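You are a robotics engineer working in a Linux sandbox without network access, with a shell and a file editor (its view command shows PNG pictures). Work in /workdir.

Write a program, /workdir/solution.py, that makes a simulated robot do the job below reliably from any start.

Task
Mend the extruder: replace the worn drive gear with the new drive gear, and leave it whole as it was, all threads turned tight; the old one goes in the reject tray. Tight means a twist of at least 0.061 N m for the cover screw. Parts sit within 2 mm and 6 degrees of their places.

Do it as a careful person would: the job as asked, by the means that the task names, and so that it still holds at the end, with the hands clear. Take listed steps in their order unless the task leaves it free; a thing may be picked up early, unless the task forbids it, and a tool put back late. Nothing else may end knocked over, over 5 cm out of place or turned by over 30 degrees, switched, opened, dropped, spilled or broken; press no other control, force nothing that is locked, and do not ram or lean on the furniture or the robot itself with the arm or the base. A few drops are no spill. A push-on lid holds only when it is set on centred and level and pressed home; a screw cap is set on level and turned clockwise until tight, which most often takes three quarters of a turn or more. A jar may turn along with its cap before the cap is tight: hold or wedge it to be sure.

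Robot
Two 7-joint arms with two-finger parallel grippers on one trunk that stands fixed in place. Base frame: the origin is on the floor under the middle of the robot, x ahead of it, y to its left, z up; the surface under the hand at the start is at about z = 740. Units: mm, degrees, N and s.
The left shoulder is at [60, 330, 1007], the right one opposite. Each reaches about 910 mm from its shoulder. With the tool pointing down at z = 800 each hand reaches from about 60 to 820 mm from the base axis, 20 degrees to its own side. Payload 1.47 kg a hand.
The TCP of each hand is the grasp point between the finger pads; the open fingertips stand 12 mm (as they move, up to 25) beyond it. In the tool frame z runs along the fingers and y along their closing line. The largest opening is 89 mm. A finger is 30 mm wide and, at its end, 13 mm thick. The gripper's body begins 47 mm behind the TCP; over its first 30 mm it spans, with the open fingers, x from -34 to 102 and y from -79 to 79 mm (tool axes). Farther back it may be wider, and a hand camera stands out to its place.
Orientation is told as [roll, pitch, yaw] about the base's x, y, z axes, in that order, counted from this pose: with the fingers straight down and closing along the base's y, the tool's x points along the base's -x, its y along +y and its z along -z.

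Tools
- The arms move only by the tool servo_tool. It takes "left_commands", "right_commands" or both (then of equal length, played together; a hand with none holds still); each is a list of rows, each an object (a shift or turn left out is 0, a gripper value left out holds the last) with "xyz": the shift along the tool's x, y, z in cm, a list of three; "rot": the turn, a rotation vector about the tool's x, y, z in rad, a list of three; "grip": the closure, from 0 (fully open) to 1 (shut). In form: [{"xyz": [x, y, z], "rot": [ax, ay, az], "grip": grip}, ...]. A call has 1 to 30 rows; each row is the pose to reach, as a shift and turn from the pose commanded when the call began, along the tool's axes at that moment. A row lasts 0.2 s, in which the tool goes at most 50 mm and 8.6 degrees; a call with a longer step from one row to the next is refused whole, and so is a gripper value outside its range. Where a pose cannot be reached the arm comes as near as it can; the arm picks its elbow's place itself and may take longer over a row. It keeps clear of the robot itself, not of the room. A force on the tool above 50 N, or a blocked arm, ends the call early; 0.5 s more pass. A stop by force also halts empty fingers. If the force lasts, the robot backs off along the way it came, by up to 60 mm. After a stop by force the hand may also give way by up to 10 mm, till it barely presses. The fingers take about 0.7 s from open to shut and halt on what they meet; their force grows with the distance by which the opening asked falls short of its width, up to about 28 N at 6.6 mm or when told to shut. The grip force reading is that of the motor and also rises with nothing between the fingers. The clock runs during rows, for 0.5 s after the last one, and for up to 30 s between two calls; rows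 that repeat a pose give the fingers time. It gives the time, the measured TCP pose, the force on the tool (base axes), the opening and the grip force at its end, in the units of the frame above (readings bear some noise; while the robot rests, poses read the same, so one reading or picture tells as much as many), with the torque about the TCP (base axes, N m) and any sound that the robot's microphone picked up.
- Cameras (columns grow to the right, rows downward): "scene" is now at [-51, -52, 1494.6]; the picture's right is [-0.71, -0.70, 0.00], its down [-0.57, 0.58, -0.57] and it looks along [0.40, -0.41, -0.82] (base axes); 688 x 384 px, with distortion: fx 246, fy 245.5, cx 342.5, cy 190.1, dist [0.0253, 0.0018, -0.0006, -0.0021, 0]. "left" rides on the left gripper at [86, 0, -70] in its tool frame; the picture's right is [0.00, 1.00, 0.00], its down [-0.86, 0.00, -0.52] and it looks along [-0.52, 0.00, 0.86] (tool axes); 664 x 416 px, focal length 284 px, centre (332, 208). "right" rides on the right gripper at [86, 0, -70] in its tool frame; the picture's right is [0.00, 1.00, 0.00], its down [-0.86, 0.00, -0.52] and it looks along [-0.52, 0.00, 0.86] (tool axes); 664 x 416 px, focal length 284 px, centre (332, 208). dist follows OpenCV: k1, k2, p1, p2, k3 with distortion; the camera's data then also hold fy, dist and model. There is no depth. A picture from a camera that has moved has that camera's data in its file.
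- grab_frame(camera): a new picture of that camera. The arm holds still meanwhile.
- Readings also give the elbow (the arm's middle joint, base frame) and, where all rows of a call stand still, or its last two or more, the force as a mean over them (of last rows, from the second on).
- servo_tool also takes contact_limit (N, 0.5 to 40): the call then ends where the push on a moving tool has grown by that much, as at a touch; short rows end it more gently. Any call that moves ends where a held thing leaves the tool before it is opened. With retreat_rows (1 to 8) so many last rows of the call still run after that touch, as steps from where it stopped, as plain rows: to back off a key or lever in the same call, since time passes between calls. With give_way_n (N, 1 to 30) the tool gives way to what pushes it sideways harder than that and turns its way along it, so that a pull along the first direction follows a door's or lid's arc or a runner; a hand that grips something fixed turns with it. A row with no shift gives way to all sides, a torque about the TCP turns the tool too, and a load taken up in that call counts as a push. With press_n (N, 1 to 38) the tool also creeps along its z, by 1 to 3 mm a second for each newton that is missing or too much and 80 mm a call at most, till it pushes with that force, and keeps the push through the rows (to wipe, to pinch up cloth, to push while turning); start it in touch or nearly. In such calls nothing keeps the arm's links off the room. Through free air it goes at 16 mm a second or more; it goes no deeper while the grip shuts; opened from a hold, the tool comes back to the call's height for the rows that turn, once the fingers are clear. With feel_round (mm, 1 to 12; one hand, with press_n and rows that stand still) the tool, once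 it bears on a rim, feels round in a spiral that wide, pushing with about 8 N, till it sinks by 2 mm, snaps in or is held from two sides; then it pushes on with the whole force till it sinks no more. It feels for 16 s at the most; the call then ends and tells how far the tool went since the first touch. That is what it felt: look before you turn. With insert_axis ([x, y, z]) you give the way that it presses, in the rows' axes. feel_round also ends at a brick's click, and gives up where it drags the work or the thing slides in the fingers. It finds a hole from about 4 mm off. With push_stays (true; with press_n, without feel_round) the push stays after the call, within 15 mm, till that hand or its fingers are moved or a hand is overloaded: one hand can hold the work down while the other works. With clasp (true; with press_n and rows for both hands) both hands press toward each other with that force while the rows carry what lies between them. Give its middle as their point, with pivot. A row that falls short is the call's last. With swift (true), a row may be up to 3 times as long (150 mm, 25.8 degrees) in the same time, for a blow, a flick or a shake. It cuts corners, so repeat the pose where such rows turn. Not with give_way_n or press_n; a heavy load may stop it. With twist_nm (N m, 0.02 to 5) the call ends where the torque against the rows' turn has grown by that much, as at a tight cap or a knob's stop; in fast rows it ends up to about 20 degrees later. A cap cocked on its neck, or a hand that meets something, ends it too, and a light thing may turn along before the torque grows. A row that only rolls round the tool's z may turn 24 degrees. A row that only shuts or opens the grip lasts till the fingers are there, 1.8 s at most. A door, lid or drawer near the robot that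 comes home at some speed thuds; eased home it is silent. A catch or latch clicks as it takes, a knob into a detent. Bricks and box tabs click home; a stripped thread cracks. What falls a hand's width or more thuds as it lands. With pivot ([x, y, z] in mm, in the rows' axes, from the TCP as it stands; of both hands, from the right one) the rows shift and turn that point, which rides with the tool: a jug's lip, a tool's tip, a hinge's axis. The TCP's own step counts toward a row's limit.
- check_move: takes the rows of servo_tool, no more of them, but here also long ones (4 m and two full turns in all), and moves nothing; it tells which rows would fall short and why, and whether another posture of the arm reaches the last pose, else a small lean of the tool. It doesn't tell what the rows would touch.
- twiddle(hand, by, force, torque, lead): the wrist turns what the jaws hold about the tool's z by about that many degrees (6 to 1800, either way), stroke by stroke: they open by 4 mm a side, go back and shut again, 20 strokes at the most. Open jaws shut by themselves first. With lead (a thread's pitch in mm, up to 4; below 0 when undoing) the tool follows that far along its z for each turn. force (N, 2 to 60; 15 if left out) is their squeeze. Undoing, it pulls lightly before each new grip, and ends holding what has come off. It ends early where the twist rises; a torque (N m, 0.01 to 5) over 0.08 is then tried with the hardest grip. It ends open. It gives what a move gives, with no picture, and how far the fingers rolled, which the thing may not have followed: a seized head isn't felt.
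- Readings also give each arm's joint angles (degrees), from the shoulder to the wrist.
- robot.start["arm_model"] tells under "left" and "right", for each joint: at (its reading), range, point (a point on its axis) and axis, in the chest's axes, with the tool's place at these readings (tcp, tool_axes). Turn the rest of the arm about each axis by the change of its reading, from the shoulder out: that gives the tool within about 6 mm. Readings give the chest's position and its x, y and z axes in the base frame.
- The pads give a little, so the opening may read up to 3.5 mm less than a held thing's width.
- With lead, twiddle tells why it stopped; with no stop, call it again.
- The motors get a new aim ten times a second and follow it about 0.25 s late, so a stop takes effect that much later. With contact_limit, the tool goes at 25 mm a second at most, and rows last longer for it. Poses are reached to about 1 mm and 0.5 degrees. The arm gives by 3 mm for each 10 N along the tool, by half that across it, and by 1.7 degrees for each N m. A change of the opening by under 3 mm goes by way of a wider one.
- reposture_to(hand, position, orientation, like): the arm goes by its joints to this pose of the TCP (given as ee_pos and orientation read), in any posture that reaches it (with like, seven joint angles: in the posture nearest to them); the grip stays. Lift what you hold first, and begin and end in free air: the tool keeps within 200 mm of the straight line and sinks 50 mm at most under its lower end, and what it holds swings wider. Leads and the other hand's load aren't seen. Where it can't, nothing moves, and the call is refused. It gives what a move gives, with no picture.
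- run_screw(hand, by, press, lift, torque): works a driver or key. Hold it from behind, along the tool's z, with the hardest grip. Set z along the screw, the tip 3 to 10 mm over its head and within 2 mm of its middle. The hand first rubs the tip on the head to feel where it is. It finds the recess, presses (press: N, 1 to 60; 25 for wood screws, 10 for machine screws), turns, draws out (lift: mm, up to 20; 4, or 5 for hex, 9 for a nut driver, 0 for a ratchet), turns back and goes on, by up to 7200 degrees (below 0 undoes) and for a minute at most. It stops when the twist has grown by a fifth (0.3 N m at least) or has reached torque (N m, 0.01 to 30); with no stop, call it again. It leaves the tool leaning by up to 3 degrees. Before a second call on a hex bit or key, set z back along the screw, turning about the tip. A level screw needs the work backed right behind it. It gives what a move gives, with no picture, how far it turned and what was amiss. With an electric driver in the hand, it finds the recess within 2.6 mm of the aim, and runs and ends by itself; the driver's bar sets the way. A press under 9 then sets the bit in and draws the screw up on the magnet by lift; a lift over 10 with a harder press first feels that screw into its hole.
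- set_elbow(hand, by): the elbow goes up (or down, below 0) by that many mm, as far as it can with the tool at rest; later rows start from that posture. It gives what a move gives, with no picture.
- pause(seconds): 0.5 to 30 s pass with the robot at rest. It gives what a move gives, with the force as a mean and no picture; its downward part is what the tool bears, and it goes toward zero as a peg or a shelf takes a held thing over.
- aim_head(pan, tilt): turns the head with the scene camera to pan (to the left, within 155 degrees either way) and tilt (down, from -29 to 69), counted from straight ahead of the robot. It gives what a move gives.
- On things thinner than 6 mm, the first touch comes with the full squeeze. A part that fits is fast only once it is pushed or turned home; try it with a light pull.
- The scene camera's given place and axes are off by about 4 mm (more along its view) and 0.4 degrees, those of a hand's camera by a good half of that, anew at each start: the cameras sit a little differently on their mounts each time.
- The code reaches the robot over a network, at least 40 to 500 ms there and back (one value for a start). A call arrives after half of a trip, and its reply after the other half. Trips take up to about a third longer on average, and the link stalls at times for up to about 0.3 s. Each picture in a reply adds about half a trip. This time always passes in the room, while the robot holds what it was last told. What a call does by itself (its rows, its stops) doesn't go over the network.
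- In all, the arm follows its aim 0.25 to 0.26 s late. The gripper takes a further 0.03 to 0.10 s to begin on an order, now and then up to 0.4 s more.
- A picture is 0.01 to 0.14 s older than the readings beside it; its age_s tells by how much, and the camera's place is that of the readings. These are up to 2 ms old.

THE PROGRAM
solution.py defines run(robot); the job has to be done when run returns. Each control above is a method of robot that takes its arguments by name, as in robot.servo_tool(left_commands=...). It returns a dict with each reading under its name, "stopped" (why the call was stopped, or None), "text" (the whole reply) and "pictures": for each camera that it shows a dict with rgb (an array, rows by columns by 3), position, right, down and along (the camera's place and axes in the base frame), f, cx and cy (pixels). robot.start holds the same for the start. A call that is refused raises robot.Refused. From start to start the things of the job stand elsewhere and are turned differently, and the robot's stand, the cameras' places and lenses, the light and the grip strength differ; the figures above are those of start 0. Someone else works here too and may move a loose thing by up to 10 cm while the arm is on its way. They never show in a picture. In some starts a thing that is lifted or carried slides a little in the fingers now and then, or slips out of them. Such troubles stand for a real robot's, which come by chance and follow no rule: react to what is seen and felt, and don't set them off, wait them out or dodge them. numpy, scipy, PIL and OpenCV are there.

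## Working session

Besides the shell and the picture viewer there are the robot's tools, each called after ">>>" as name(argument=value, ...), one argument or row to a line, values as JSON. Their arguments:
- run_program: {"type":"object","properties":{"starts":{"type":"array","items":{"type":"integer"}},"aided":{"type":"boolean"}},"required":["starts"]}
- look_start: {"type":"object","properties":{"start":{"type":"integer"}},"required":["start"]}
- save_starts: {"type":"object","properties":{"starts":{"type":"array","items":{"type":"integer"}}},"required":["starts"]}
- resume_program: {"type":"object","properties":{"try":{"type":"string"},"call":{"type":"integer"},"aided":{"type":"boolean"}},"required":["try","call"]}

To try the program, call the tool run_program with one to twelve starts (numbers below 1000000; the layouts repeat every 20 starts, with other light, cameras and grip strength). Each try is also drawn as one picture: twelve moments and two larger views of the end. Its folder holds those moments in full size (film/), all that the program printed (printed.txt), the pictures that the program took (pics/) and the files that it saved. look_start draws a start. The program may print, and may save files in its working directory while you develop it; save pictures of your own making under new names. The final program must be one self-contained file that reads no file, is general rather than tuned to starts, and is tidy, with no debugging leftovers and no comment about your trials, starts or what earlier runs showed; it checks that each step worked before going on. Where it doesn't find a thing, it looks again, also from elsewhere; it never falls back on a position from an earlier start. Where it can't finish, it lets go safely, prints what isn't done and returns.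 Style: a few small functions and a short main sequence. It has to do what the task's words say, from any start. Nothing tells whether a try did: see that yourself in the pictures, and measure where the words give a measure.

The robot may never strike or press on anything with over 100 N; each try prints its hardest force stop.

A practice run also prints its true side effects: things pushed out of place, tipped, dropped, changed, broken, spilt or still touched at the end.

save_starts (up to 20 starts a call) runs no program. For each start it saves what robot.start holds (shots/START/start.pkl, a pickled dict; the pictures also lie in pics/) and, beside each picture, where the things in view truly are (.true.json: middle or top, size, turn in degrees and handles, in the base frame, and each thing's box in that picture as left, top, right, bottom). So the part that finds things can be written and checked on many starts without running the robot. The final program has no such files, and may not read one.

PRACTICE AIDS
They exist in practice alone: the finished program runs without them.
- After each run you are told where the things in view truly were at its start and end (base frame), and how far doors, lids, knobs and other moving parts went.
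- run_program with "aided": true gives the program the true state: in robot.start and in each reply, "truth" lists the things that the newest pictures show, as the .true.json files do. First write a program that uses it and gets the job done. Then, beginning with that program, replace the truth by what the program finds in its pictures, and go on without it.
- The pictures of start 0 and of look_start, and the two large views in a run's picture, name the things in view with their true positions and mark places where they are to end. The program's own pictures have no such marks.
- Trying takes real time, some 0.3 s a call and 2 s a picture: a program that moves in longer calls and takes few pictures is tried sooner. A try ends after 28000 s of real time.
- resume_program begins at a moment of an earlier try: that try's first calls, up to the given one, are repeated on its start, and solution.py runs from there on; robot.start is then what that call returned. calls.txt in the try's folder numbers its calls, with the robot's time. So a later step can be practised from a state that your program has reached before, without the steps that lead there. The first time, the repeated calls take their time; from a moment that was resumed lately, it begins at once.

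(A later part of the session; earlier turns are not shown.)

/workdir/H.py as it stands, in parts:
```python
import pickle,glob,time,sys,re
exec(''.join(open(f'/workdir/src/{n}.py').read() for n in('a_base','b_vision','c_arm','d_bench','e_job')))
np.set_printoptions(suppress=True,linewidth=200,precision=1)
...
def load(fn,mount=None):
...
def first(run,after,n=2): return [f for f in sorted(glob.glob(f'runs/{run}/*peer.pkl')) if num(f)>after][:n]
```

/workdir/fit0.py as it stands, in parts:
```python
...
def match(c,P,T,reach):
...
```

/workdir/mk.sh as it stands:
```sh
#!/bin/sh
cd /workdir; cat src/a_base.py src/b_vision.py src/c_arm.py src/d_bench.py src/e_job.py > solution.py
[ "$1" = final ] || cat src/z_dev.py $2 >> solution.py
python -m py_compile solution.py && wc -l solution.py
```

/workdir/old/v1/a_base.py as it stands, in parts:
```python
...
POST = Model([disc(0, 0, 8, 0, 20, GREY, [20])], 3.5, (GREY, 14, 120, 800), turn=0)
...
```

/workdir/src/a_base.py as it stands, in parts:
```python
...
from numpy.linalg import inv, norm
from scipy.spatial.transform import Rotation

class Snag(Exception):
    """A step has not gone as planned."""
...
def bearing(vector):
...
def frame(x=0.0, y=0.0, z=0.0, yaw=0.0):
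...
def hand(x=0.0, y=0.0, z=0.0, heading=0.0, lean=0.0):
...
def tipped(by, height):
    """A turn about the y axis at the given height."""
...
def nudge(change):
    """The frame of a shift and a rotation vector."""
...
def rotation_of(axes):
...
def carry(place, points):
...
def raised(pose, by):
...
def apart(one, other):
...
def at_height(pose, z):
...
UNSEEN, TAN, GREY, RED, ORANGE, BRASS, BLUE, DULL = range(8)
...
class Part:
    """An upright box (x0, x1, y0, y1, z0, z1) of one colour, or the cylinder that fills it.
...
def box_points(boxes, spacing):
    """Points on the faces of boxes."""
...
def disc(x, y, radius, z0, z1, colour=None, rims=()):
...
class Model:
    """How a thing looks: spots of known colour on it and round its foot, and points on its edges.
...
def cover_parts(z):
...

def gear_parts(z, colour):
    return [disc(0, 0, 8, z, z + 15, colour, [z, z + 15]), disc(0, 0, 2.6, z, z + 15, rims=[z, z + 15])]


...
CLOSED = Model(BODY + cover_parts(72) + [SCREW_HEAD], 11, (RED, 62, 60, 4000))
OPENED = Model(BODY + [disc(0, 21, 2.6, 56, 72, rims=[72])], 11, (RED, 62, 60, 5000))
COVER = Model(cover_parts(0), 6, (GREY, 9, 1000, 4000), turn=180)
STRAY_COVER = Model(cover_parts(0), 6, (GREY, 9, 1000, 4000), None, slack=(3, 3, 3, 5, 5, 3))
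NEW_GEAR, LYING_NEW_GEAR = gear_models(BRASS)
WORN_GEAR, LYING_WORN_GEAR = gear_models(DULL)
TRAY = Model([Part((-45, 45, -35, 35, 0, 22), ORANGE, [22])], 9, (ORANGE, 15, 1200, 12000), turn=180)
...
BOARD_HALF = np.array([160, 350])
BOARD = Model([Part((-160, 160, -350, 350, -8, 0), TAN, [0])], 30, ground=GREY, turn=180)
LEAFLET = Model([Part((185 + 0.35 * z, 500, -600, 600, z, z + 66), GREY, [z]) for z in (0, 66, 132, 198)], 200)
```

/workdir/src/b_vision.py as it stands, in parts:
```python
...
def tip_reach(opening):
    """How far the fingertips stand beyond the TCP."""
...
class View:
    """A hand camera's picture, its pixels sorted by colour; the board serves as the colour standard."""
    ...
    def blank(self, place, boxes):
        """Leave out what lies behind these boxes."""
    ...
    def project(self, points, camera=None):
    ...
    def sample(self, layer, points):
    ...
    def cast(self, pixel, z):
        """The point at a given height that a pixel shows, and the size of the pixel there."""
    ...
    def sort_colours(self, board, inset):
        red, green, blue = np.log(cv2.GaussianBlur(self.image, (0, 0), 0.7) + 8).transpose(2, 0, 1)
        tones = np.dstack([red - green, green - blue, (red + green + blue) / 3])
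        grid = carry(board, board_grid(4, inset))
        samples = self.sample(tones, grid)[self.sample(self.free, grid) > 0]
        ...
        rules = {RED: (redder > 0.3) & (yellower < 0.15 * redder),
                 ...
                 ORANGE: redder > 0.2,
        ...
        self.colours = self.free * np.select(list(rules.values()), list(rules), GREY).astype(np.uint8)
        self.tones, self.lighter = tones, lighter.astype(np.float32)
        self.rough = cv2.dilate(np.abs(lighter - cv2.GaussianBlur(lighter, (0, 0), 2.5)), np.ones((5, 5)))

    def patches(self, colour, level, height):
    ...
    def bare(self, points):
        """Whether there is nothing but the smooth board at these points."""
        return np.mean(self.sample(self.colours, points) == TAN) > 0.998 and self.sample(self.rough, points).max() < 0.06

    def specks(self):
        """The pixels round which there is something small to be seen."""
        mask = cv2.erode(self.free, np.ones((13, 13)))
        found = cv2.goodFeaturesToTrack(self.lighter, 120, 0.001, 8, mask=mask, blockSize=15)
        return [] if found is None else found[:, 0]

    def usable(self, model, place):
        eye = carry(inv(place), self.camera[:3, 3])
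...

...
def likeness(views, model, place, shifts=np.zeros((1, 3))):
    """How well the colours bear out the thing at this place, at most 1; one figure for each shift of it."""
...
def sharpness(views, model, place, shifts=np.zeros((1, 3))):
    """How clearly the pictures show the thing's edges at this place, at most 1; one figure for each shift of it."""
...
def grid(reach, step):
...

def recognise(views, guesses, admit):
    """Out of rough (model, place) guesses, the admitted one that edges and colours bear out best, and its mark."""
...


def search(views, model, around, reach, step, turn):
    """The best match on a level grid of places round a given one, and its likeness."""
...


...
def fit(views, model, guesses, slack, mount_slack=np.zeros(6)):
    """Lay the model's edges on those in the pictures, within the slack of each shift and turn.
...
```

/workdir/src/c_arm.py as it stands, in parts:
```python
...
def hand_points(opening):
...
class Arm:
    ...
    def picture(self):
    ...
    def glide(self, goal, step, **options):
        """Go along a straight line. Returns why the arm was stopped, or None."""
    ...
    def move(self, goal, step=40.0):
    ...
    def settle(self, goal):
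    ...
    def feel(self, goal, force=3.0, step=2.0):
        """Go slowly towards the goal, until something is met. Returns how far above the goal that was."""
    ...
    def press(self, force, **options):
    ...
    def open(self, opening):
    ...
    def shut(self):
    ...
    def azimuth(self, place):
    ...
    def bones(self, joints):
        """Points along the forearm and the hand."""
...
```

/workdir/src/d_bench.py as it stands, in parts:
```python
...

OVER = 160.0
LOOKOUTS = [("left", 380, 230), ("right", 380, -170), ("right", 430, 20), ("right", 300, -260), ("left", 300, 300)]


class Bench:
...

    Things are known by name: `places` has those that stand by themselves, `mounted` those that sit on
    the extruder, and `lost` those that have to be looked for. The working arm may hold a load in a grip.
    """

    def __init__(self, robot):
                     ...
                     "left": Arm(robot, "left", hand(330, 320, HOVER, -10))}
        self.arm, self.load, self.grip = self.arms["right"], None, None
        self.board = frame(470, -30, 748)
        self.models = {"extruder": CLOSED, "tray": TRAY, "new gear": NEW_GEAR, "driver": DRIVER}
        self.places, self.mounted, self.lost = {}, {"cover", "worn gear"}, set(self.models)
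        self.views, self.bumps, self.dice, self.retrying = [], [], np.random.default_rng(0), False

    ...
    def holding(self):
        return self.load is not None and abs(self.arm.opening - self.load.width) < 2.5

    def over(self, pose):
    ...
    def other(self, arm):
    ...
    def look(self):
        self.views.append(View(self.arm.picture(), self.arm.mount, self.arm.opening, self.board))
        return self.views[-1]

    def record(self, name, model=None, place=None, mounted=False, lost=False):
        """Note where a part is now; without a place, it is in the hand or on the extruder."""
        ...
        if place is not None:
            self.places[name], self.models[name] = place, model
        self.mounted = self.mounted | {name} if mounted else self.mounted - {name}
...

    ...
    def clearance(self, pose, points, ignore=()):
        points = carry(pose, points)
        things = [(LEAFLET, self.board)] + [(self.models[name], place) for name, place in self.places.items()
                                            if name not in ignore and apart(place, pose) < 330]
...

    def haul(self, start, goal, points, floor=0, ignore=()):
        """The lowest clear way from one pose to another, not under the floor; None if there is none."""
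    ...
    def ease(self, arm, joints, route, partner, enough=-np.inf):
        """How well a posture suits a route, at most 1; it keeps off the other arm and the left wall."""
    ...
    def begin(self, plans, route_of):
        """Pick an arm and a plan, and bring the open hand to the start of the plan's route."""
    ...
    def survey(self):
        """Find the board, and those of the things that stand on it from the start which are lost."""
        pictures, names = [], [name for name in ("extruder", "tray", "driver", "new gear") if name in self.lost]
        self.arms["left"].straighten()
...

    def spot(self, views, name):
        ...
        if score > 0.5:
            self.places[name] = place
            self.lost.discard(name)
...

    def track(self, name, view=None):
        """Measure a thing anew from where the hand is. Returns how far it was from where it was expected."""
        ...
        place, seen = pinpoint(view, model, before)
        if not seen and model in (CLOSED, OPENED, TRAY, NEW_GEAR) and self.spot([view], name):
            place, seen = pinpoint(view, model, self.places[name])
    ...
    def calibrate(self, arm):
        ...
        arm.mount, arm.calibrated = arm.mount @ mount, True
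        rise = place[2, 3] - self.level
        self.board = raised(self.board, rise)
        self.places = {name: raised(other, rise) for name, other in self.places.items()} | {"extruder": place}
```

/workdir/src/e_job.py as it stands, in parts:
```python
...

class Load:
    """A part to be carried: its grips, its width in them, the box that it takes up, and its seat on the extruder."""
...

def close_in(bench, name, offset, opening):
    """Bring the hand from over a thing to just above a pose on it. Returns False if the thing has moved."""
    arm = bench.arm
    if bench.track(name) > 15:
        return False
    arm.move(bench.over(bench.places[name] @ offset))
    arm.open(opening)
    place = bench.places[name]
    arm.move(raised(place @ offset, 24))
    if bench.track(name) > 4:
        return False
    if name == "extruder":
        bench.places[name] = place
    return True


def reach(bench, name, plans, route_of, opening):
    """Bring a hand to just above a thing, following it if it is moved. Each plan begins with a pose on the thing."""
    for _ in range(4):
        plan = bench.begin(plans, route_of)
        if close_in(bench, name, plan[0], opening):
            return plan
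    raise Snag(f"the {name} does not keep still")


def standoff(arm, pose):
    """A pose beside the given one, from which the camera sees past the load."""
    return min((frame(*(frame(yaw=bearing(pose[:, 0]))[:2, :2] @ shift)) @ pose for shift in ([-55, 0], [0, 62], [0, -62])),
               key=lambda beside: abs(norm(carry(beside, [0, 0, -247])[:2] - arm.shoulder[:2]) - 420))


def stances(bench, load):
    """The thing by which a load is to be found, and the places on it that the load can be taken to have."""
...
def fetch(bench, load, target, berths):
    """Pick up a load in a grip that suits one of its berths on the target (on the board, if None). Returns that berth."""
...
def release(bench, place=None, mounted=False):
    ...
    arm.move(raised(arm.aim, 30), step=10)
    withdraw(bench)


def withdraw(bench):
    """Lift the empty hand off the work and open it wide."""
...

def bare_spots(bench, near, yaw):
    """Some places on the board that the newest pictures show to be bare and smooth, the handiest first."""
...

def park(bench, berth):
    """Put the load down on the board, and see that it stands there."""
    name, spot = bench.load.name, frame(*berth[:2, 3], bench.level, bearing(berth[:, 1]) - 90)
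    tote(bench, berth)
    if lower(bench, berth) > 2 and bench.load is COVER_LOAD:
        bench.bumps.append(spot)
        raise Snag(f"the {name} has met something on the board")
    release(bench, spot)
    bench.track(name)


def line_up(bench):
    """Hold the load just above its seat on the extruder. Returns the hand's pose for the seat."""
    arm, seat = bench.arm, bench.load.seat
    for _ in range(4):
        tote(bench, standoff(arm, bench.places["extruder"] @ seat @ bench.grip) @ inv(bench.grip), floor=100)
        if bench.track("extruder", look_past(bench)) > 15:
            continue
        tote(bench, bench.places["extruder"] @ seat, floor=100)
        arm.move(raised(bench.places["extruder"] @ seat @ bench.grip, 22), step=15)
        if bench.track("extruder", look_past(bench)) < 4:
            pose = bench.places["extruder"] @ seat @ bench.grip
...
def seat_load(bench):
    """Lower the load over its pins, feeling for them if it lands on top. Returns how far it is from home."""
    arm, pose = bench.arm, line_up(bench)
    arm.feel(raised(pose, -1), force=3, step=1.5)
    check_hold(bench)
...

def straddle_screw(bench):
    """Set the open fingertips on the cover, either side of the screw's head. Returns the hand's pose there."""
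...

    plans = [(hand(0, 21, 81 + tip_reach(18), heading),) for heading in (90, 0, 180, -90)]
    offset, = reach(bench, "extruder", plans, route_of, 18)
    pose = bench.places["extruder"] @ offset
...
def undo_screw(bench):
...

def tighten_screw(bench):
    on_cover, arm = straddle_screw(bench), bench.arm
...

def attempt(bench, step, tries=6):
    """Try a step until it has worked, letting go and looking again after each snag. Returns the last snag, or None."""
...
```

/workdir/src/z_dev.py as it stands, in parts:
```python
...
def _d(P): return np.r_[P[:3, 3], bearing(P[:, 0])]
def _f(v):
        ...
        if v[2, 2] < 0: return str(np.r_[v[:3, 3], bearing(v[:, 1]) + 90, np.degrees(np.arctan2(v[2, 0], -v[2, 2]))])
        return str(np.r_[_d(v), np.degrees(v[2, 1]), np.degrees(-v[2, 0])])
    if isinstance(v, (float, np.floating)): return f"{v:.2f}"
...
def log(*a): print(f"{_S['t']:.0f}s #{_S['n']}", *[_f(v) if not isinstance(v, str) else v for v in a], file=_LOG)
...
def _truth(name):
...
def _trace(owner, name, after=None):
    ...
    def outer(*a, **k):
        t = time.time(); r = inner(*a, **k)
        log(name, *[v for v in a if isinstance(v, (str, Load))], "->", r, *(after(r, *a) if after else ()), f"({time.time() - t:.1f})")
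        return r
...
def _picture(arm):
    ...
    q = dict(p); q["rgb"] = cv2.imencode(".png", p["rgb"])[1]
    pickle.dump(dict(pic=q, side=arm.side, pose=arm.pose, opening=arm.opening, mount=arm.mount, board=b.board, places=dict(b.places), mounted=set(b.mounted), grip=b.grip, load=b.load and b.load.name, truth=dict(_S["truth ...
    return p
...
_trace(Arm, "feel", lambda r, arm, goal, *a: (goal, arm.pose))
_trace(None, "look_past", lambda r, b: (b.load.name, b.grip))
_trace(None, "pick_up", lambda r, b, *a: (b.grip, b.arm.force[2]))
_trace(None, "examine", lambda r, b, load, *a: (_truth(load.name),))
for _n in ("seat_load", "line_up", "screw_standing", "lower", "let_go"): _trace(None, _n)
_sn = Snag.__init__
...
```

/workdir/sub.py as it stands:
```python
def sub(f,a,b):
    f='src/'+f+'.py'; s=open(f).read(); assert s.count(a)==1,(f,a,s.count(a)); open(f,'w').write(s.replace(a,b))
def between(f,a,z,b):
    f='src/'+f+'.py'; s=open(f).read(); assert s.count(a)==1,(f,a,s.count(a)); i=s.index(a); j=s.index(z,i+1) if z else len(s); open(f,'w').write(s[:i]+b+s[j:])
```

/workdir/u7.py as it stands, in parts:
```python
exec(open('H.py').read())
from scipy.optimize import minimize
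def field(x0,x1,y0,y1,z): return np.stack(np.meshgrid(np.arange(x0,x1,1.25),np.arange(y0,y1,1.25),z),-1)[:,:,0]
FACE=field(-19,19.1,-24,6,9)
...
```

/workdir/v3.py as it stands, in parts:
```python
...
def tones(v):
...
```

```bash
cd /workdir && mkdir -p old/v2 && cp src/*.py old/v2/ && cat > ed.py <<'EOF'
from sub import *
# ---- base
sub('a_base','from scipy.spatial.transform','from scipy.optimize import minimize\nfrom scipy.spatial.transform')
between('a_base','def gear_parts(','BODY = ','''def gear_model(colour, band=(), slack=(3, 3, 0, 0, 0, 0)):
    parts = [disc(0, 0, 8, 0, 15, colour, [0, *band, 15]), disc(0, 0, 2.6, 0, 15, rims=[0, 15])]
    return Model(parts, 3.5, (colour, 12, 30, 700), None, 0, slack)


''')
between('a_base','STRAY_COVER = ','TRAY = ','''NEW_GEAR, WORN_GEAR = gear_model(BRASS), gear_model(DULL)
STRAY_GEARS = {"new gear": gear_model(BRASS, (), (2, 2, 2, 5, 5, 0)), "worn gear": gear_model(DULL, (5, 11.3), (2, 2, 2, 5, 5, 0))}
''')
sub('a_base','COVER = Model(cover_parts(0), 6, (GREY, 9, 1000, 4000), turn=180)','COVER = Model(cover_parts(0), 6)')
between('a_base','LEAFLET = ',None,'''POST, LEAFLET = [disc(28, -110, 15, 0, 20, GREY, [20])], [Part((185 + 0.35 * z, 500, -600, 600, z, z + 66), GREY) for z in (0, 66, 132, 198)]
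FIXTURES = Model(POST + LEAFLET, 200)
''')
# ---- vision
sub('b_vision','''        self.tones, self.lighter = tones, lighter.astype(np.float32)
        self.rough = cv2.dilate(np.abs(lighter - cv2.GaussianBlur(lighter, (0, 0), 2.5)), np.ones((5, 5)))
''','''        self.tones = tones
        self.smooth = cv2.dilate(np.abs(lighter - cv2.GaussianBlur(lighter, (0, 0), 2.5)), np.ones((5, 5))) < 0.06

    def thin(self):
        """Keep no more than is needed to tell where the board is bare."""
        self.image = self.tones = None
''')
sub('b_vision','self.sample(self.rough, points).max() < 0.06','self.sample(self.smooth, points).all()')
sub('b_vision','cv2.goodFeaturesToTrack(self.lighter,','cv2.goodFeaturesToTrack(self.tones[..., 2].copy(),')
sub('b_vision','''    def usable(self''','''    def shades(self, place, points):
        """The brightness on a sheet of points, as a picture."""
        pixels = self.project(carry(place, points)).astype(np.float32)
        return cv2.remap(self.tones, pixels, None, cv2.INTER_LINEAR)[..., 2].copy()

    def usable(self''')
between('b_vision','def recognise(','def search(','''def recognise(views, model, guesses, admit):
    """Out of rough guesses of a place, the admitted one that edges and colours bear out best, made exact, and its mark."""
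    shifts, rough, exact = grid(7.5, 1.5), [], []
    for place in guesses:
        if likeness(views, model, place, shifts[::7]).max() > 0.4:
            marks = sharpness(views, model, place, shifts) * likeness(views, model, place, shifts)
            rough.append((frame(*shifts[marks.argmax()]) @ place, marks.max()))
    for place in itertools.islice(filter(admit, (place for place, _ in sorted(rough, key=lambda match: -match[1]))), 20):
        place, _, support = fit(views, model, [place] * len(views), model.slack)
        exact += [(place, support * (sharpness(views, model, place) * likeness(views, model, place))[0])] * admit(place)
    return max(exact, key=lambda match: match[1], default=(None, 0.0))


def sheet(x0, x1, y0, y1, z):
    return np.stack(np.meshgrid(np.arange(x0, x1, 1.25), np.arange(y0, y1, 1.25), z), -1)[:, :, 0]


LETTERED = sheet(-19, 19, -24, 6, 9)


def find_cover(views, lettering, arounds):
    """The place of the cover, however it leans, by its lettering, and its mark. Searches level with each given place."""
    def scores(place, points=LETTERED):
        return np.mean([cv2.matchTemplate(view.shades(place, points), lettering, cv2.TM_CCOEFF_NORMED) for view in views], axis=0)

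    area, weights, rough, exact = sheet(-150, 150, -150, 150, 9), np.repeat([1, 3], 3), [], []
    for place in (around @ frame(yaw=yaw) for around in arounds for yaw in range(0, 360, 10)):
        _, score, _, (column, row) = cv2.minMaxLoc(scores(place, area))
        rough.append((place @ frame(*(area[row, column] - LETTERED[0, 0])), score))
    best, _ = max(rough, key=lambda match: match[1])
    for place in (best, best @ frame(1, -22, 0, 180)):
        found = minimize(lambda change: -scores(place @ nudge(change * weights))[0, 0], np.zeros(6), method="Powell", tol=0.002)
        place, _, support = fit(views, COVER, [place @ nudge(found.x * weights)] * len(views), (2, 2, 2, 4, 4, 2))
        exact.append((place, -found.fun * np.sqrt(support) * (found.fun < -0.7)))
    return max(exact, key=lambda match: match[1])


''')
# ---- bench
sub('d_bench','''        self.views.append(View(self.arm.picture()''','''        for view in self.views[:-3]:
            view.thin()
        self.views.append(View(self.arm.picture()''')
sub('d_bench','[(LEAFLET, self.board)]','[(FIXTURES, self.board)]')
sub('d_bench','self.places, self.mounted, self.lost = {}, {"cover", "worn gear"}, set(self.models)','''self.places, self.mounted, self.lost = {}, {"screw", "cover", "worn gear"}, set(self.models)
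        self.models |= {"cover": COVER, "worn gear": WORN_GEAR}''')
sub('d_bench','self.arm, self.load, self.grip = self.arms["right"], None, None','self.arm, self.hold, self.grip, self.lettering = self.arms["right"], None, None, None')
sub('d_bench','self.load is not None and abs(self.arm.opening - self.load.width)','self.hold is not None and abs(self.arm.opening - self.hold.width)')
sub('d_bench','The working arm may hold a load in a grip.','The working arm may have a part in a\n    `hold`; `grip` is then the measured pose of the hand on that part.')
sub('d_bench','def record(self, name, model=None, place=None,','def record(self, name, place=None,')
sub('d_bench','self.places[name], self.models[name] = place, model','self.places[name] = place')
sub('d_bench','model in (CLOSED, OPENED, TRAY, NEW_GEAR) and','name in KIT and')
sub('d_bench','for name in ("extruder", "tray", "driver", "new gear") if','for name in KIT if')
sub('d_bench','OVER = 160.0\n','OVER = 160.0\nKIT = ["extruder", "tray", "driver", "new gear"]\n')
sub('d_bench','''        rise = place[2, 3] - self.level
''','''        if self.lettering is None:
            self.lettering = np.mean([view.shades(view.camera @ inv(view.camera @ mount) @ raised(place, 72), LETTERED)
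                                      for view in views], axis=0)
        rise = place[2, 3] - self.level
''')
between('e_job','class Load:','def close_in(','''SEATS = {"cover": frame(z=72), "worn gear": frame(z=56), "new gear": frame(z=56)}
BOXES = {"cover": (-21, 21, -26, 29, -7, 14), "worn gear": (-8, 8, -8, 8, 0, 15), "new gear": (-8, 8, -8, 8, 0, 15)}
LYING, TEETERING = tipped(90, 8) @ frame(z=-7.5), tipped(30, 10.5) @ frame(z=-7.5)
TURNS = [frame(yaw=yaw) for yaw in (0, -40, 40, -80, 80, -130, 130, 180)]


class Hold:
    """A way to carry a part: the hand's pose on it, its width between the fingers, and how it is set down on the flat."""

    def __init__(self, name, grip, width, opening, stance=np.eye(4)):
        self.name, self.grip, self.width, self.opening, self.stance = name, grip, width, opening, stance
        self.box = np.array(BOXES[name], float)

    def points(self, grip):
        return np.vstack([hand_points(self.opening), carry(inv(grip), box_points([self.box], 10))])


def gear_holds(name):
    """Leaning holds whose fingertips dip their corners into the gap between the lever and the block."""
    holds = []
    for heading, lean in ((90, 45), (-90, 30), (90, 38), (-90, 22)):
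        sin, cos = np.sin(np.radians(lean)), np.cos(np.radians(lean))
        depth = 24.3 * sin * cos
        behind = (18.3 if heading > 0 else 13) - 3.5 - depth * sin / cos
        grip = hand(15 * cos - 25.2 * sin - behind, 0, 16 - depth + 25.2 * cos + 15 * sin, 0, lean)
        holds.append(Hold(name, frame(yaw=heading) @ grip, 16, 27))
    return holds


def lying_holds(name):
    """Holds from above on a gear that lies on its side."""
    return [Hold(name, inv(LYING) @ frame(yaw=heading) @ hand(off, 0, 27), 15.5, 30, LYING)
            for off in (0, -8, 8) for heading in (0, 180, 90, -90)]


def righting_holds(name):
    """Holds on a gear that lies on its side, with which it can be set down so that it tips onto an end."""
    return [Hold(name, flip @ hand(-19, 0, 14.5, 0, 90), 16, 30, TEETERING @ flip)
            for flip in (frame(), inv(LYING) @ frame(yaw=180) @ LYING)]


COVER_HOLDS = [Hold("cover", hand(0, 6, 25.5, heading), 42, 56) for heading in (90, -90)]
ASKEW_COVER_HOLDS = (
    [Hold("cover", hand(0, y, z, heading), 42, 56) for z in (25.5, 28.5) for y in (6, -11, 14) for heading in (90, -90)]
    + [Hold("cover", hand(x, 1.5, z, heading), 55, 68) for z in (24, 27) for x in (0, -9, 9) for heading in (0, 180)])


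''')
between('e_job','def close_in(','def standoff(','''def close_in(bench, name, offset, opening):
    """Bring the hand from over a thing to just above a pose on it. Returns False if the thing has moved.

    A lost part has just been measured from two sides, and is taken to be there.
    """
    arm, watch = bench.arm, name not in bench.lost
    if watch and bench.track(name) > 15:
        return False
    arm.move(bench.over(bench.places[name] @ offset))
    arm.open(opening)
    place = bench.places[name]
    arm.move(raised(place @ offset, 24))
    if watch and bench.track(name) > 4:
        return False
    if name == "extruder":
        bench.places[name] = place
    return True


def reach(bench, name, plans, route_of):
    """Bring a hand to just above a thing, following it if it is moved.

    Each plan begins with the hand's pose on the thing and its opening. Returns the plan that was taken.
    """
    for _ in range(4):
        plan = bench.begin(plans, route_of)
        if close_in(bench, name, *plan[:2]):
            return plan
    raise Snag(f"the {name} does not keep still")


''')
between('e_job','def stances(','def bare_spots(','''def fetch(bench, holds, target, berths):
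    """Pick up a part in a hold that suits one of its berths on the target (on the board, if None). Returns that berth."""
    def route_of(arm, plan):
        offset, opening, hold, berth = plan
        start, points = bench.places[source] @ offset, hold.points(hold.grip)
        goal = bench.places.get(target, np.eye(4)) @ berth @ hold.stance @ hold.grip
        if min(bench.clearance(raised(start, z), hand_points(opening), [name, source]) for z in (0, 20)) < 1:
            return None
        if carry(start, hand_points(opening))[:, 2].min() < min(bench.level + 1, (start @ inv(hold.grip))[2, 3]):
            return None
        if min(bench.clearance(raised(goal, z), points, [name, target]) for z in (0, 20)) < 5:
            return None
        stops = [start, standoff(arm, goal), goal] if target == "extruder" else [start, goal]
        ways = [bench.haul(a, b, points, ignore=[name]) for a, b in zip(stops, stops[1:])]
        return all(ways) and [bench.over(start), start] + sum(ways, []) + [goal]

    name, source, turns = holds[0].name, holds[0].name, [frame()]
    if name in bench.mounted:
        source, turns = "extruder", [SEATS[name]]
    elif name != "cover" and bench.places[name][2, 2] > 0.9:
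        bench.places[name], turns = frame(*bench.places[name][:3, 3], bearing(bench.places["extruder"][:, 0])), TURNS
    plans = [(turn @ hold.grip, hold.opening, hold, berth) for turn in turns for berth in berths for hold in holds]
    offset, _, hold, berth = reach(bench, source, plans, route_of)
    pick_up(bench, hold, bench.places[source] @ offset)
    return berth


def pick_up(bench, hold, pose):
    arm = bench.arm
    arm.settle(raised(pose, 21))
    if arm.feel(pose, force=4, step=3) > 1.5:
        raise Snag(f"the fingers have met something over the {hold.name}")
    arm.shut()
    bench.hold, bench.grip, pose = hold, hold.grip @ frame(*carry(inv(pose), arm.pose[:3, 3]) * [1, 0, 1]), arm.pose
    bench.record(hold.name)
    check_hold(bench)
    if arm.glide(raised(pose, 8), 1.5, contact_limit=8) and bench.holding:
        arm.move(pose, step=2)
        release(bench, mounted=True)
        bench.mounted |= {"screw"} if hold.name == "cover" else set()
        raise Snag(f"the {hold.name} does not come off")
    check_hold(bench)
    arm.move(raised(pose, 22), step=5)


def check_hold(bench):
    if not bench.holding:
        raise Snag(f"the {bench.hold.name} is not between the fingers")


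def tote(bench, place, floor=0):
    """Carry the load to over a place, as low as the things on the way allow."""
    arm = bench.arm
    way = bench.haul(arm.aim, place @ bench.grip, bench.hold.points(bench.grip), floor)
    if not way:
        raise Snag(f"there is no clear way for the {bench.hold.name}")
    for pose in way:
        check_hold(bench)
        if apart(pose, arm.aim) > 2 or norm(rotation_of(inv(pose) @ arm.aim)) > 1:
            arm.move(pose, step=25)
    check_hold(bench)


def look_past(bench):
    """Measure how the load sits in the fingers. Returns the picture, with the load left out."""
    view, model, held = bench.look(), bench.models[bench.hold.name], bench.arm.pose @ inv(bench.grip)
    fits = [fit([view], model, [held @ frame(0, y, 0)], (0.5, 2, 1, 2, 0.3, 0.3)) for y in (0, -2, 2, -4, 4)]
    place, _, _ = max(fits, key=lambda result: result[2])
    bench.grip = inv(place) @ bench.arm.pose
    view.blank(place, [bench.hold.box])
    return view


def lower(bench, berth):
    """Lower the load onto a flat berth. Returns how far above it the load has met something."""
    pose = berth @ bench.hold.stance @ bench.grip
    bench.arm.move(raised(pose, 20), step=20)
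    return bench.arm.feel(raised(pose, -6), force=3, step=2.5) - 6


def release(bench, place=None, mounted=False):
    """Let go of the load where it now stands, and lift the hand off it."""
    arm, hold = bench.arm, bench.hold
    check_hold(bench)
    arm.open(hold.opening)
    bench.hold = None
    bench.record(hold.name, place, mounted, lost=hold.stance is LYING)
    arm.move(raised(arm.aim, 30), step=10)
    withdraw(bench)


def withdraw(bench):
    """Lift the empty hand off the work and open it wide."""
    bench.arm.rise(bench.level + OVER)
    bench.arm.open(89)


''')
between('e_job','def park(','def line_up(','''def park(bench, berth):
    """Put the load down on the board, and see that it stands there."""
    name = bench.hold.name
    tote(bench, berth @ bench.hold.stance)
    if lower(bench, berth) > 3 and name == "cover":
        bench.bumps.append(berth)
        raise Snag(f"the {name} has met something on the board")
    release(bench, berth)
    if name not in bench.lost:
        bench.track(name)


def set_aside(bench, holds):
    """Move a part from where it is to a bare spot on the board."""
    near = bench.places.get(holds[0].name, bench.places["extruder"])
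    turns = TURNS[:1] if holds is COVER_HOLDS else TURNS
    spots = bare_spots(bench, near, bearing(near[:, 1]) - 90)
    park(bench, fetch(bench, holds, None, [spot @ turn for turn in turns for spot in spots]))


''')
sub('e_job','arm, seat = bench.arm, bench.load.seat','arm, seat = bench.arm, SEATS[bench.hold.name]')
between('e_job','    arm.feel(raised(pose, -1), force=3, step=1.5)','def straddle_screw(','''    if not arm.feel(raised(pose, -3.5), force=3, step=1.5):
        raise Snag(f"the {bench.hold.name} has missed the extruder")
    check_hold(bench)
    arm.press(7)
    if arm.pose[2, 3] - pose[2, 3] > 2.5:
        arm.press(10, feel_round=3)
    return abs(arm.pose[2, 3] - pose[2, 3])


def point_at(bench, point):
    """Bring a corner of the shut fingertips to just above a point on the extruder. Returns the hand's pose on it."""
    def route_of(arm, plan):
        pose = bench.places["extruder"] @ plan[0]
        return [bench.over(pose), pose]

    plans = [(hand(*point, heading, lean) @ frame(15, 0, -tip_reach(0) - 0.4), 0) for heading, lean in ((-90, 30), (90, 45), (-90, 22))]
    offset, _ = reach(bench, "extruder", plans, route_of)
    bench.arm.settle(raised(bench.places["extruder"] @ offset, 18))
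    return bench.places["extruder"] @ offset


# ------------------------------------------------------------------ parts that have got away

SUPPORTS = [("extruder", (23, 29), 56), ("extruder", (60, 50), 12), ("tray", (45, 35), 4), ("board", BOARD_HALF, 0)]


def support_under(bench, point_at_height):
    """The name of the surface that a thing rests on, and the thing's foot; takes where it would be at any height."""
    for name, half, height in SUPPORTS:
        point = point_at_height(bench.level + height)
        if np.all(np.abs(carry(inv(bench.places.get(name, bench.board)), point)[:2]) < half):
            return name, frame(*point[:2], bench.level + height)
    return "table", frame(*point_at_height(bench.level - 8)[:2], bench.level - 8)


def find_gear(bench, name, views, near):
    """The place of a gear round a given one, standing or lying, and its mark."""
    def admit(place):
        """On the board, the dull gear can only be where the board was once bare."""
        points = carry(place, model.spots)
        if name == "new gear" or support_under(bench, lambda z: points.mean(0))[0] in ("extruder", "tray"):
            return True
        return any(view.bare(points) for view in bench.views)

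    model, feet = STRAY_GEARS[name], [bench.places["extruder"] @ frame(z=z) for z in (56, 60, 64, 68)]
    feet += [support_under(bench, lambda z: view.cast(pixel, z + 11)[0])[1] for view in views for pixel in view.specks()]
    stances = [frame()] + [frame(yaw=yaw) @ LYING for yaw in range(0, 180, 20)]
    return recognise(views, model, [foot @ stance for foot in feet if norm((foot - near)[:2, 3]) < 150 for stance in stances], admit)


def peer(bench, place, side):
    """A slanting picture of a place, from one side of the arm."""
    def route_of(arm, plan):
        return [bench.over(frame(*place[:3, 3], arm.azimuth(place)) @ plan)]

    bench.begin([hand(-back, 0, 0, side * turn, lean) for lean in (0, 15, 30) for back in (0, 50) for turn in (90, 60)], route_of)
    return bench.look()


def examine(bench, name, near):
    """The best match of a part round a place, as seen from two sides, and its mark."""
    views = [peer(bench, near, side) for side in (-1, 1)]
    if name == "cover":
        return find_cover(views, bench.lettering, [frame(*near[:2, 3], bench.level + z) for z in (0, 4, 8, 12, 16, 72, 76, 80)])
    return find_gear(bench, name, views, near)


def seek(bench, name):
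    """Look for a part, first where it was lost and then all over the board. Returns its place."""
    near = bench.places.get(name, bench.board)
    sweep = [bench.board @ frame(x, y) for x in (-85, 85) for y in range(-280, 281, 140)]
    for spot in [near] + sorted(sweep, key=lambda spot: apart(spot, near)):
        with contextlib.suppress(Snag):
            place, mark = examine(bench, name, spot)
            if mark > 0.3 and (mark < 0.5 or norm((place - spot)[:2, 3]) > 60):
                place, mark = examine(bench, name, place)
            if mark > 0.4:
                return place
    raise Snag(f"the {name} is not to be seen")


def sweep_off(bench, x, y):
    """Push a gear that lies beside the shaft off the extruder, with the fingertips just above the shaft."""
    pose = point_at(bench, (-12.5 * np.sign(x), 0, 69))
    arm, axes = bench.arm, bench.places["extruder"][:3, :3]
    if abs(arm.feel(raised(pose, -3), force=2, step=1) - 3) > 1.8:
        raise Snag("the fingertips have not found the shaft")
    arm.move(frame(*axes @ [0, np.clip(y, -4, 4), 0.7]) @ arm.pose, step=3)
    arm.glide(frame(*axes @ [26 * np.sign(x), 0, 0]) @ arm.aim, 2.5, contact_limit=5)
    arm.move(raised(arm.aim, 20), step=10)
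    withdraw(bench)


def retrieve_gear(bench, name):
    """Find a lost gear and note how it rests. Returns the name of what it rests on, and whether it lies on its side."""
    for _ in range(3):
        place = seek(bench, name)
        middle, lying = carry(place, [0, 0, 7.5]), abs(place[2, 2]) < 0.7
        support, foot = support_under(bench, lambda z: middle)
        x, y, z = carry(inv(bench.places["extruder"]), middle)
        foot = foot if abs(middle[2] - 7.75 - foot[2, 3]) < 2 else at_height(foot, middle[2] - 7.75)
        bench.record(name, foot @ frame(yaw=bearing(place[:, 2])) @ LYING if lying else foot, lost=True)
        if np.hypot(x, y) < 2.5 and abs(z - 64.5) < 3 and not lying:
            bench.record(name, mounted=True)
        if support != "extruder" or not (56 < z < 68 and abs(x) > 6):
            return support, lying
        sweep_off(bench, x, y)
    raise Snag(f"the {name} is stuck beside the shaft")


def retrieve_cover(bench):
    """Find the cover if it is lost, and lay it on the board if it is not flat there."""
    if "cover" in bench.lost:
        place = seek(bench, "cover")
        flat = abs(carry(place, [0, 0, 0])[2] - bench.level) < 2.5 and place[2, 2] > 0.997
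        bench.record("cover", frame(*place[:2, 3], bench.level, bearing(place[:, 0])) if flat else place, lost=True)
        if not flat:
            set_aside(bench, ASKEW_COVER_HOLDS)


def let_go(bench):
    """Put down what the hand still holds, and lift the hand clear."""
    arm, hold = bench.arm, bench.hold
    if bench.holding:
        held, partner = arm.aim @ inv(bench.grip), bench.other(arm).bones(bench.other(arm).joints)
        berths = bare_spots(bench, held, bearing((held @ inv(hold.stance))[:, 1]) - 90)
        poses = [berth @ hold.stance @ bench.grip for berth in berths]
        eases = [bench.ease(arm, arm.joints, [bench.over(pose), pose], partner) for pose in poses]
        if not berths:
            raise Snag(f"there is no room to put down the {hold.name}")
        arm.move(raised(arm.aim, 22), step=5)
        park(bench, berths[np.argmax(eases)])
    elif hold:
        bench.hold = None
        bench.record(hold.name, at_height(frame(*arm.pose[:3, 3]), bench.level), lost=True)
    if arm.opening > 3:
        arm.open(min(89, arm.opening + 8))
    withdraw(bench)


# ------------------------------------------------------------------ the steps

''')
sub('e_job','''    plans = [(hand(0, 21, 81 + tip_reach(18), heading),) for heading in (90, 0, 180, -90)]
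    offset, = reach(bench, "extruder", plans, route_of, 18)''','''    plans = [(hand(0, 21, 81 + tip_reach(18), heading), 18) for heading in (90, 0, 180, -90)]
    offset, _ = reach(bench, "extruder", plans, route_of)''')
between('e_job','''    withdraw(bench)


def lift_cover(''','def tighten_screw(','''    bench.mounted.remove("screw")
    withdraw(bench)


def lift_cover(bench):
    if "screw" in bench.mounted:
        undo_screw(bench)
    if "cover" in bench.mounted:
        set_aside(bench, COVER_HOLDS)
    retrieve_cover(bench)


def scrap_worn_gear(bench):
    name, holds = "worn gear", gear_holds("worn gear")
    if name in bench.lost:
        support, lying = retrieve_gear(bench, name)
        if support == "tray":
            return
        holds = lying_holds(name) if lying else holds
    elif name in bench.places and support_under(bench, lambda z: bench.places[name][:3, 3])[0] == "tray":
        bench.track(name)
        return
    square = frame(z=4, yaw=bearing((inv(bench.places["tray"]) @ bench.places["extruder"])[:, 0]))
    berth = fetch(bench, holds, "tray", [square @ turn for turn in TURNS])
    berth = bench.places["tray"] @ berth
    for _ in range(4):
        tote(bench, berth @ bench.hold.stance)
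        moved = bench.track("tray", look_past(bench))
        berth = frame(*carry(bench.places["tray"], [0, 0, 4]), bearing(berth[:, 0]))
        if moved < 10:
            break
    lower(bench, berth)
    release(bench, berth)
    scrap_worn_gear(bench)


def mount_new_gear(bench):
    name = "new gear"
    if name in bench.lost:
        support, lying = retrieve_gear(bench, name)
        if name in bench.lost and (lying or support == "extruder"):
            set_aside(bench, (righting_holds(name) + lying_holds(name)) if lying else gear_holds(name))
            return mount_new_gear(bench)
    if name not in bench.mounted:
        fetch(bench, gear_holds(name), "extruder", [SEATS[name]])
        bench.arm.sounds = ""
        short = seat_load(bench)
        if short > 9:
            raise Snag("the new gear has not found the shaft")
        release(bench, mounted=True)
        if short < 2.5 and bench.arm.sounds.endswith("snap"):
            return
    press_gear_home(bench)


def press_gear_home(bench):
    """Push the gear down with a corner of the shut fingertips, then feel how high it stands."""
    pose, arm = point_at(bench, (0, 0, 71)), bench.arm
    if arm.feel(raised(pose, -3), force=3, step=2):
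        arm.press(12)
    arm.move(raised(arm.aim, 5))
    if abs(arm.feel(raised(pose, -3), force=2.5, step=1) - 3) > 1.3:
        bench.record("new gear", bench.places["extruder"], lost=True)
        raise Snag("the new gear is not home")
    withdraw(bench)


def refit_cover(bench):
    retrieve_cover(bench)
    if "cover" not in bench.mounted:
        fetch(bench, COVER_HOLDS, "extruder", [SEATS["cover"]])
        if seat_load(bench) > 2.5:
            raise Snag("the cover has not found its pins")
        release(bench, mounted=True)


''')
sub('e_job','def attempt(bench, step, tries=6)','def attempt(bench, step, tries=8)')
sub('z_dev','load=b.load and b.load.name','load=b.hold and b.hold.name, lettering=b.lettering')
sub('z_dev','isinstance(v, (str, Load))','isinstance(v, (str, Hold))')
sub('z_dev','(b.load.name, b.grip)','(b.hold.name, b.grip)')
sub('z_dev','lambda r, b, load, *a: (_truth(load.name),)','lambda r, b, name, *a: (_truth(name),)')
sub('z_dev','"lower", "let_go")','"lower", "let_go", "retrieve_gear", "sweep_off", "set_aside")')
sub('z_dev','return str(np.r_[_d(v), np.degrees(v[2, 1]), np.degrees(-v[2, 0])])','return str(np.r_[_d(v), np.degrees(np.arccos(min(1, v[2, 2])))])')
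EOF
python ed.py && ./mk.sh dev && cat > u9.py <<'EOF'
exec(open('H.py').read())
class B: pass
def bench(d,fs):
    b=B(); b.places=d['places']; b.board=d['board']; b.level=b.board[2,3]; b.views=[]
    for f in sorted(glob.glob(fs[0].rsplit('/',1)[0]+'/*.pkl')):
        if f<fs[0]:
            e=pickle.load(open(f,'rb')); p=dict(e['pic']); p['rgb']=cv2.imdecode(p['rgb'],1); b.views.append(View(p,e['mount'],e['opening'],b.board)); b.views[-1].thin()
    return b
N={'cover':'extruder cover','worn gear':'worn drive gear','new gear':'new drive gear'}
def one(a):
    run,after,name=a; fs=first(run,after); ds=[load(f) for f in fs]; V=[d['view'] for d in ds]; d=ds[-1]; lev=d['board'][2,3]; T=d['truth'][N[name]]; near=d['places'][name]
    if name=='cover':
        c=load(sorted(glob.glob(f'runs/{run}/*track.pkl'))[0]); face=d.get('lettering'); face=c['view'].shades(c['places']['extruder']@frame(z=72),LETTERED) if face is None else face
        t=time.time(); P,mark=find_cover(V,face,[frame(*near[:2,3],lev+z) for z in (0,4,8,12,16,72,76,80)]); mid=[0,1.5,4.5]
    else:
        b=bench(d,fs); t=time.time(); P,mark=find_gear(b,name,V,near); mid=[0,0,7.5]
    return f"{run} {after} {name[:3]} T{T['centre'][2]}/{T['tilt']} {mark:.2f} "+(f"{carry(P,mid)-T['centre']} t{np.degrees(np.arccos(P[2,2])):.0f} {time.time()-t:.0f}s" if P is not None else '')
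if __name__=='__main__':
    from multiprocessing import Pool
    L=[]
    for r in sorted(glob.glob('runs/'+sys.argv[1])):
        for m in re.finditer(r'#(\d+) FAULT (cover|\w+ gear)',open(r+'/log.txt').read()):
            if re.search(sys.argv[2],m[2]) and len(first(r[5:],int(m[1])))==2: L.append((r[5:],int(m[1]),m[2]))
    for o in Pool(2).map(one,L): print(o)
EOF
python u9.py '030_*' .
```

```text
1475 solution.py
030_start31 58 cov T759.0/13 0.87 [ 0.6  0.1 -1.4] t9 9s
030_start31 134 wor T755.0/0 0.52 [1.2 0.3 0.3] t8 30s
030_start31 188 new T755.0/0 0.72 [ 0.1 -0.5 -0.6] t4 3s
030_start31 243 cov T764.0/0 0.79 [-0.2 -0.9  0.7] t3 7s
030_start32 76 cov T824.0/0 0.84 [ 0.5 -0.   0.8] t1 9s
030_start32 155 wor T813.0/0 0.49 [-0.7  0.3  1.4] t6 26s
030_start32 211 new T755.0/0 0.65 [0.3 0.6 0.1] t1 2s
030_start33 56 cov T760.0/21 0.90 [ 0.8 -0.5 -1.6] t19 8s
030_start33 114 wor T755.0/180 0.31 [ 0.3 -0.2  1.1] t3 17s
030_start33 201 new T755.0/0 0.63 [ 1.  -0.2 -0.8] t4 3s
030_start35 57 cov T824.0/0 0.64 [ 0.5 -0.4  2.6] t5 8s
030_start35 142 wor T812.0/90 0.33 [-0.1 -0.6 -0. ] t2 20s
030_start36 53 cov T824.0/0 0.67 [0.  0.7 0.5] t1 7s
030_start36 87 cov T824.0/0 0.82 [0.1 0.8 0.8] t1 8s
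030_start37 55 cov T824.0/0 0.68 [ 0.9 -0.  -0.4] t0 7s
030_start38 58 cov T752.0/0 0.91 [-0.1  0.4 -1.4] t3 8s
030_start38 95 wor T756.0/90 0.50 [-1.3 -1.1 -2.7] t92 22s
030_start40 54 cov T824.0/0 0.30 [-10.3 -16.1  -0.3] t4 8s
030_start40 158 wor T813.0/0 0.50 [-1.  -0.5  1.4] t6 18s
030_start41 77 cov T759.0/18 0.79 [ 0.6 -0.6 -2. ] t17 7s
030_start41 139 wor T812.0/90 0.42 [ 0.1  0.3 -0.5] t89 18s
030_start44 53 cov T824.0/0 0.81 [0.2 0.4 0.1] t0 6s
030_start44 113 cov T827.0/6 0.85 [ 0.3  0.6 -1. ] t4 7s
030_start44 173 wor T822.0/20 0.44 [-1.6  1.8 -0.2] t7 17s
030_start45 52 cov T824.0/0 0.71 [ 0.  -0.7  1.7] t1 6s
030_start45 139 wor T812.0/90 0.42 [ 0.4 -0.1 -0.9] t91 17s
030_start49 55 cov T759.0/17 0.81 [ 0.6  0.1 -1.2] t16 6s
030_start49 130 wor T813.0/0 0.52 [ 0.5 -0.3 -0.3] t1 13s
030_start49 184 new T755.0/0 0.69 [ 0.9 -0.3 -2.2] t4 2s
030_start49 236 cov T759.0/17 0.82 [-0.1 -0.7 -0.7] t16 7s
```

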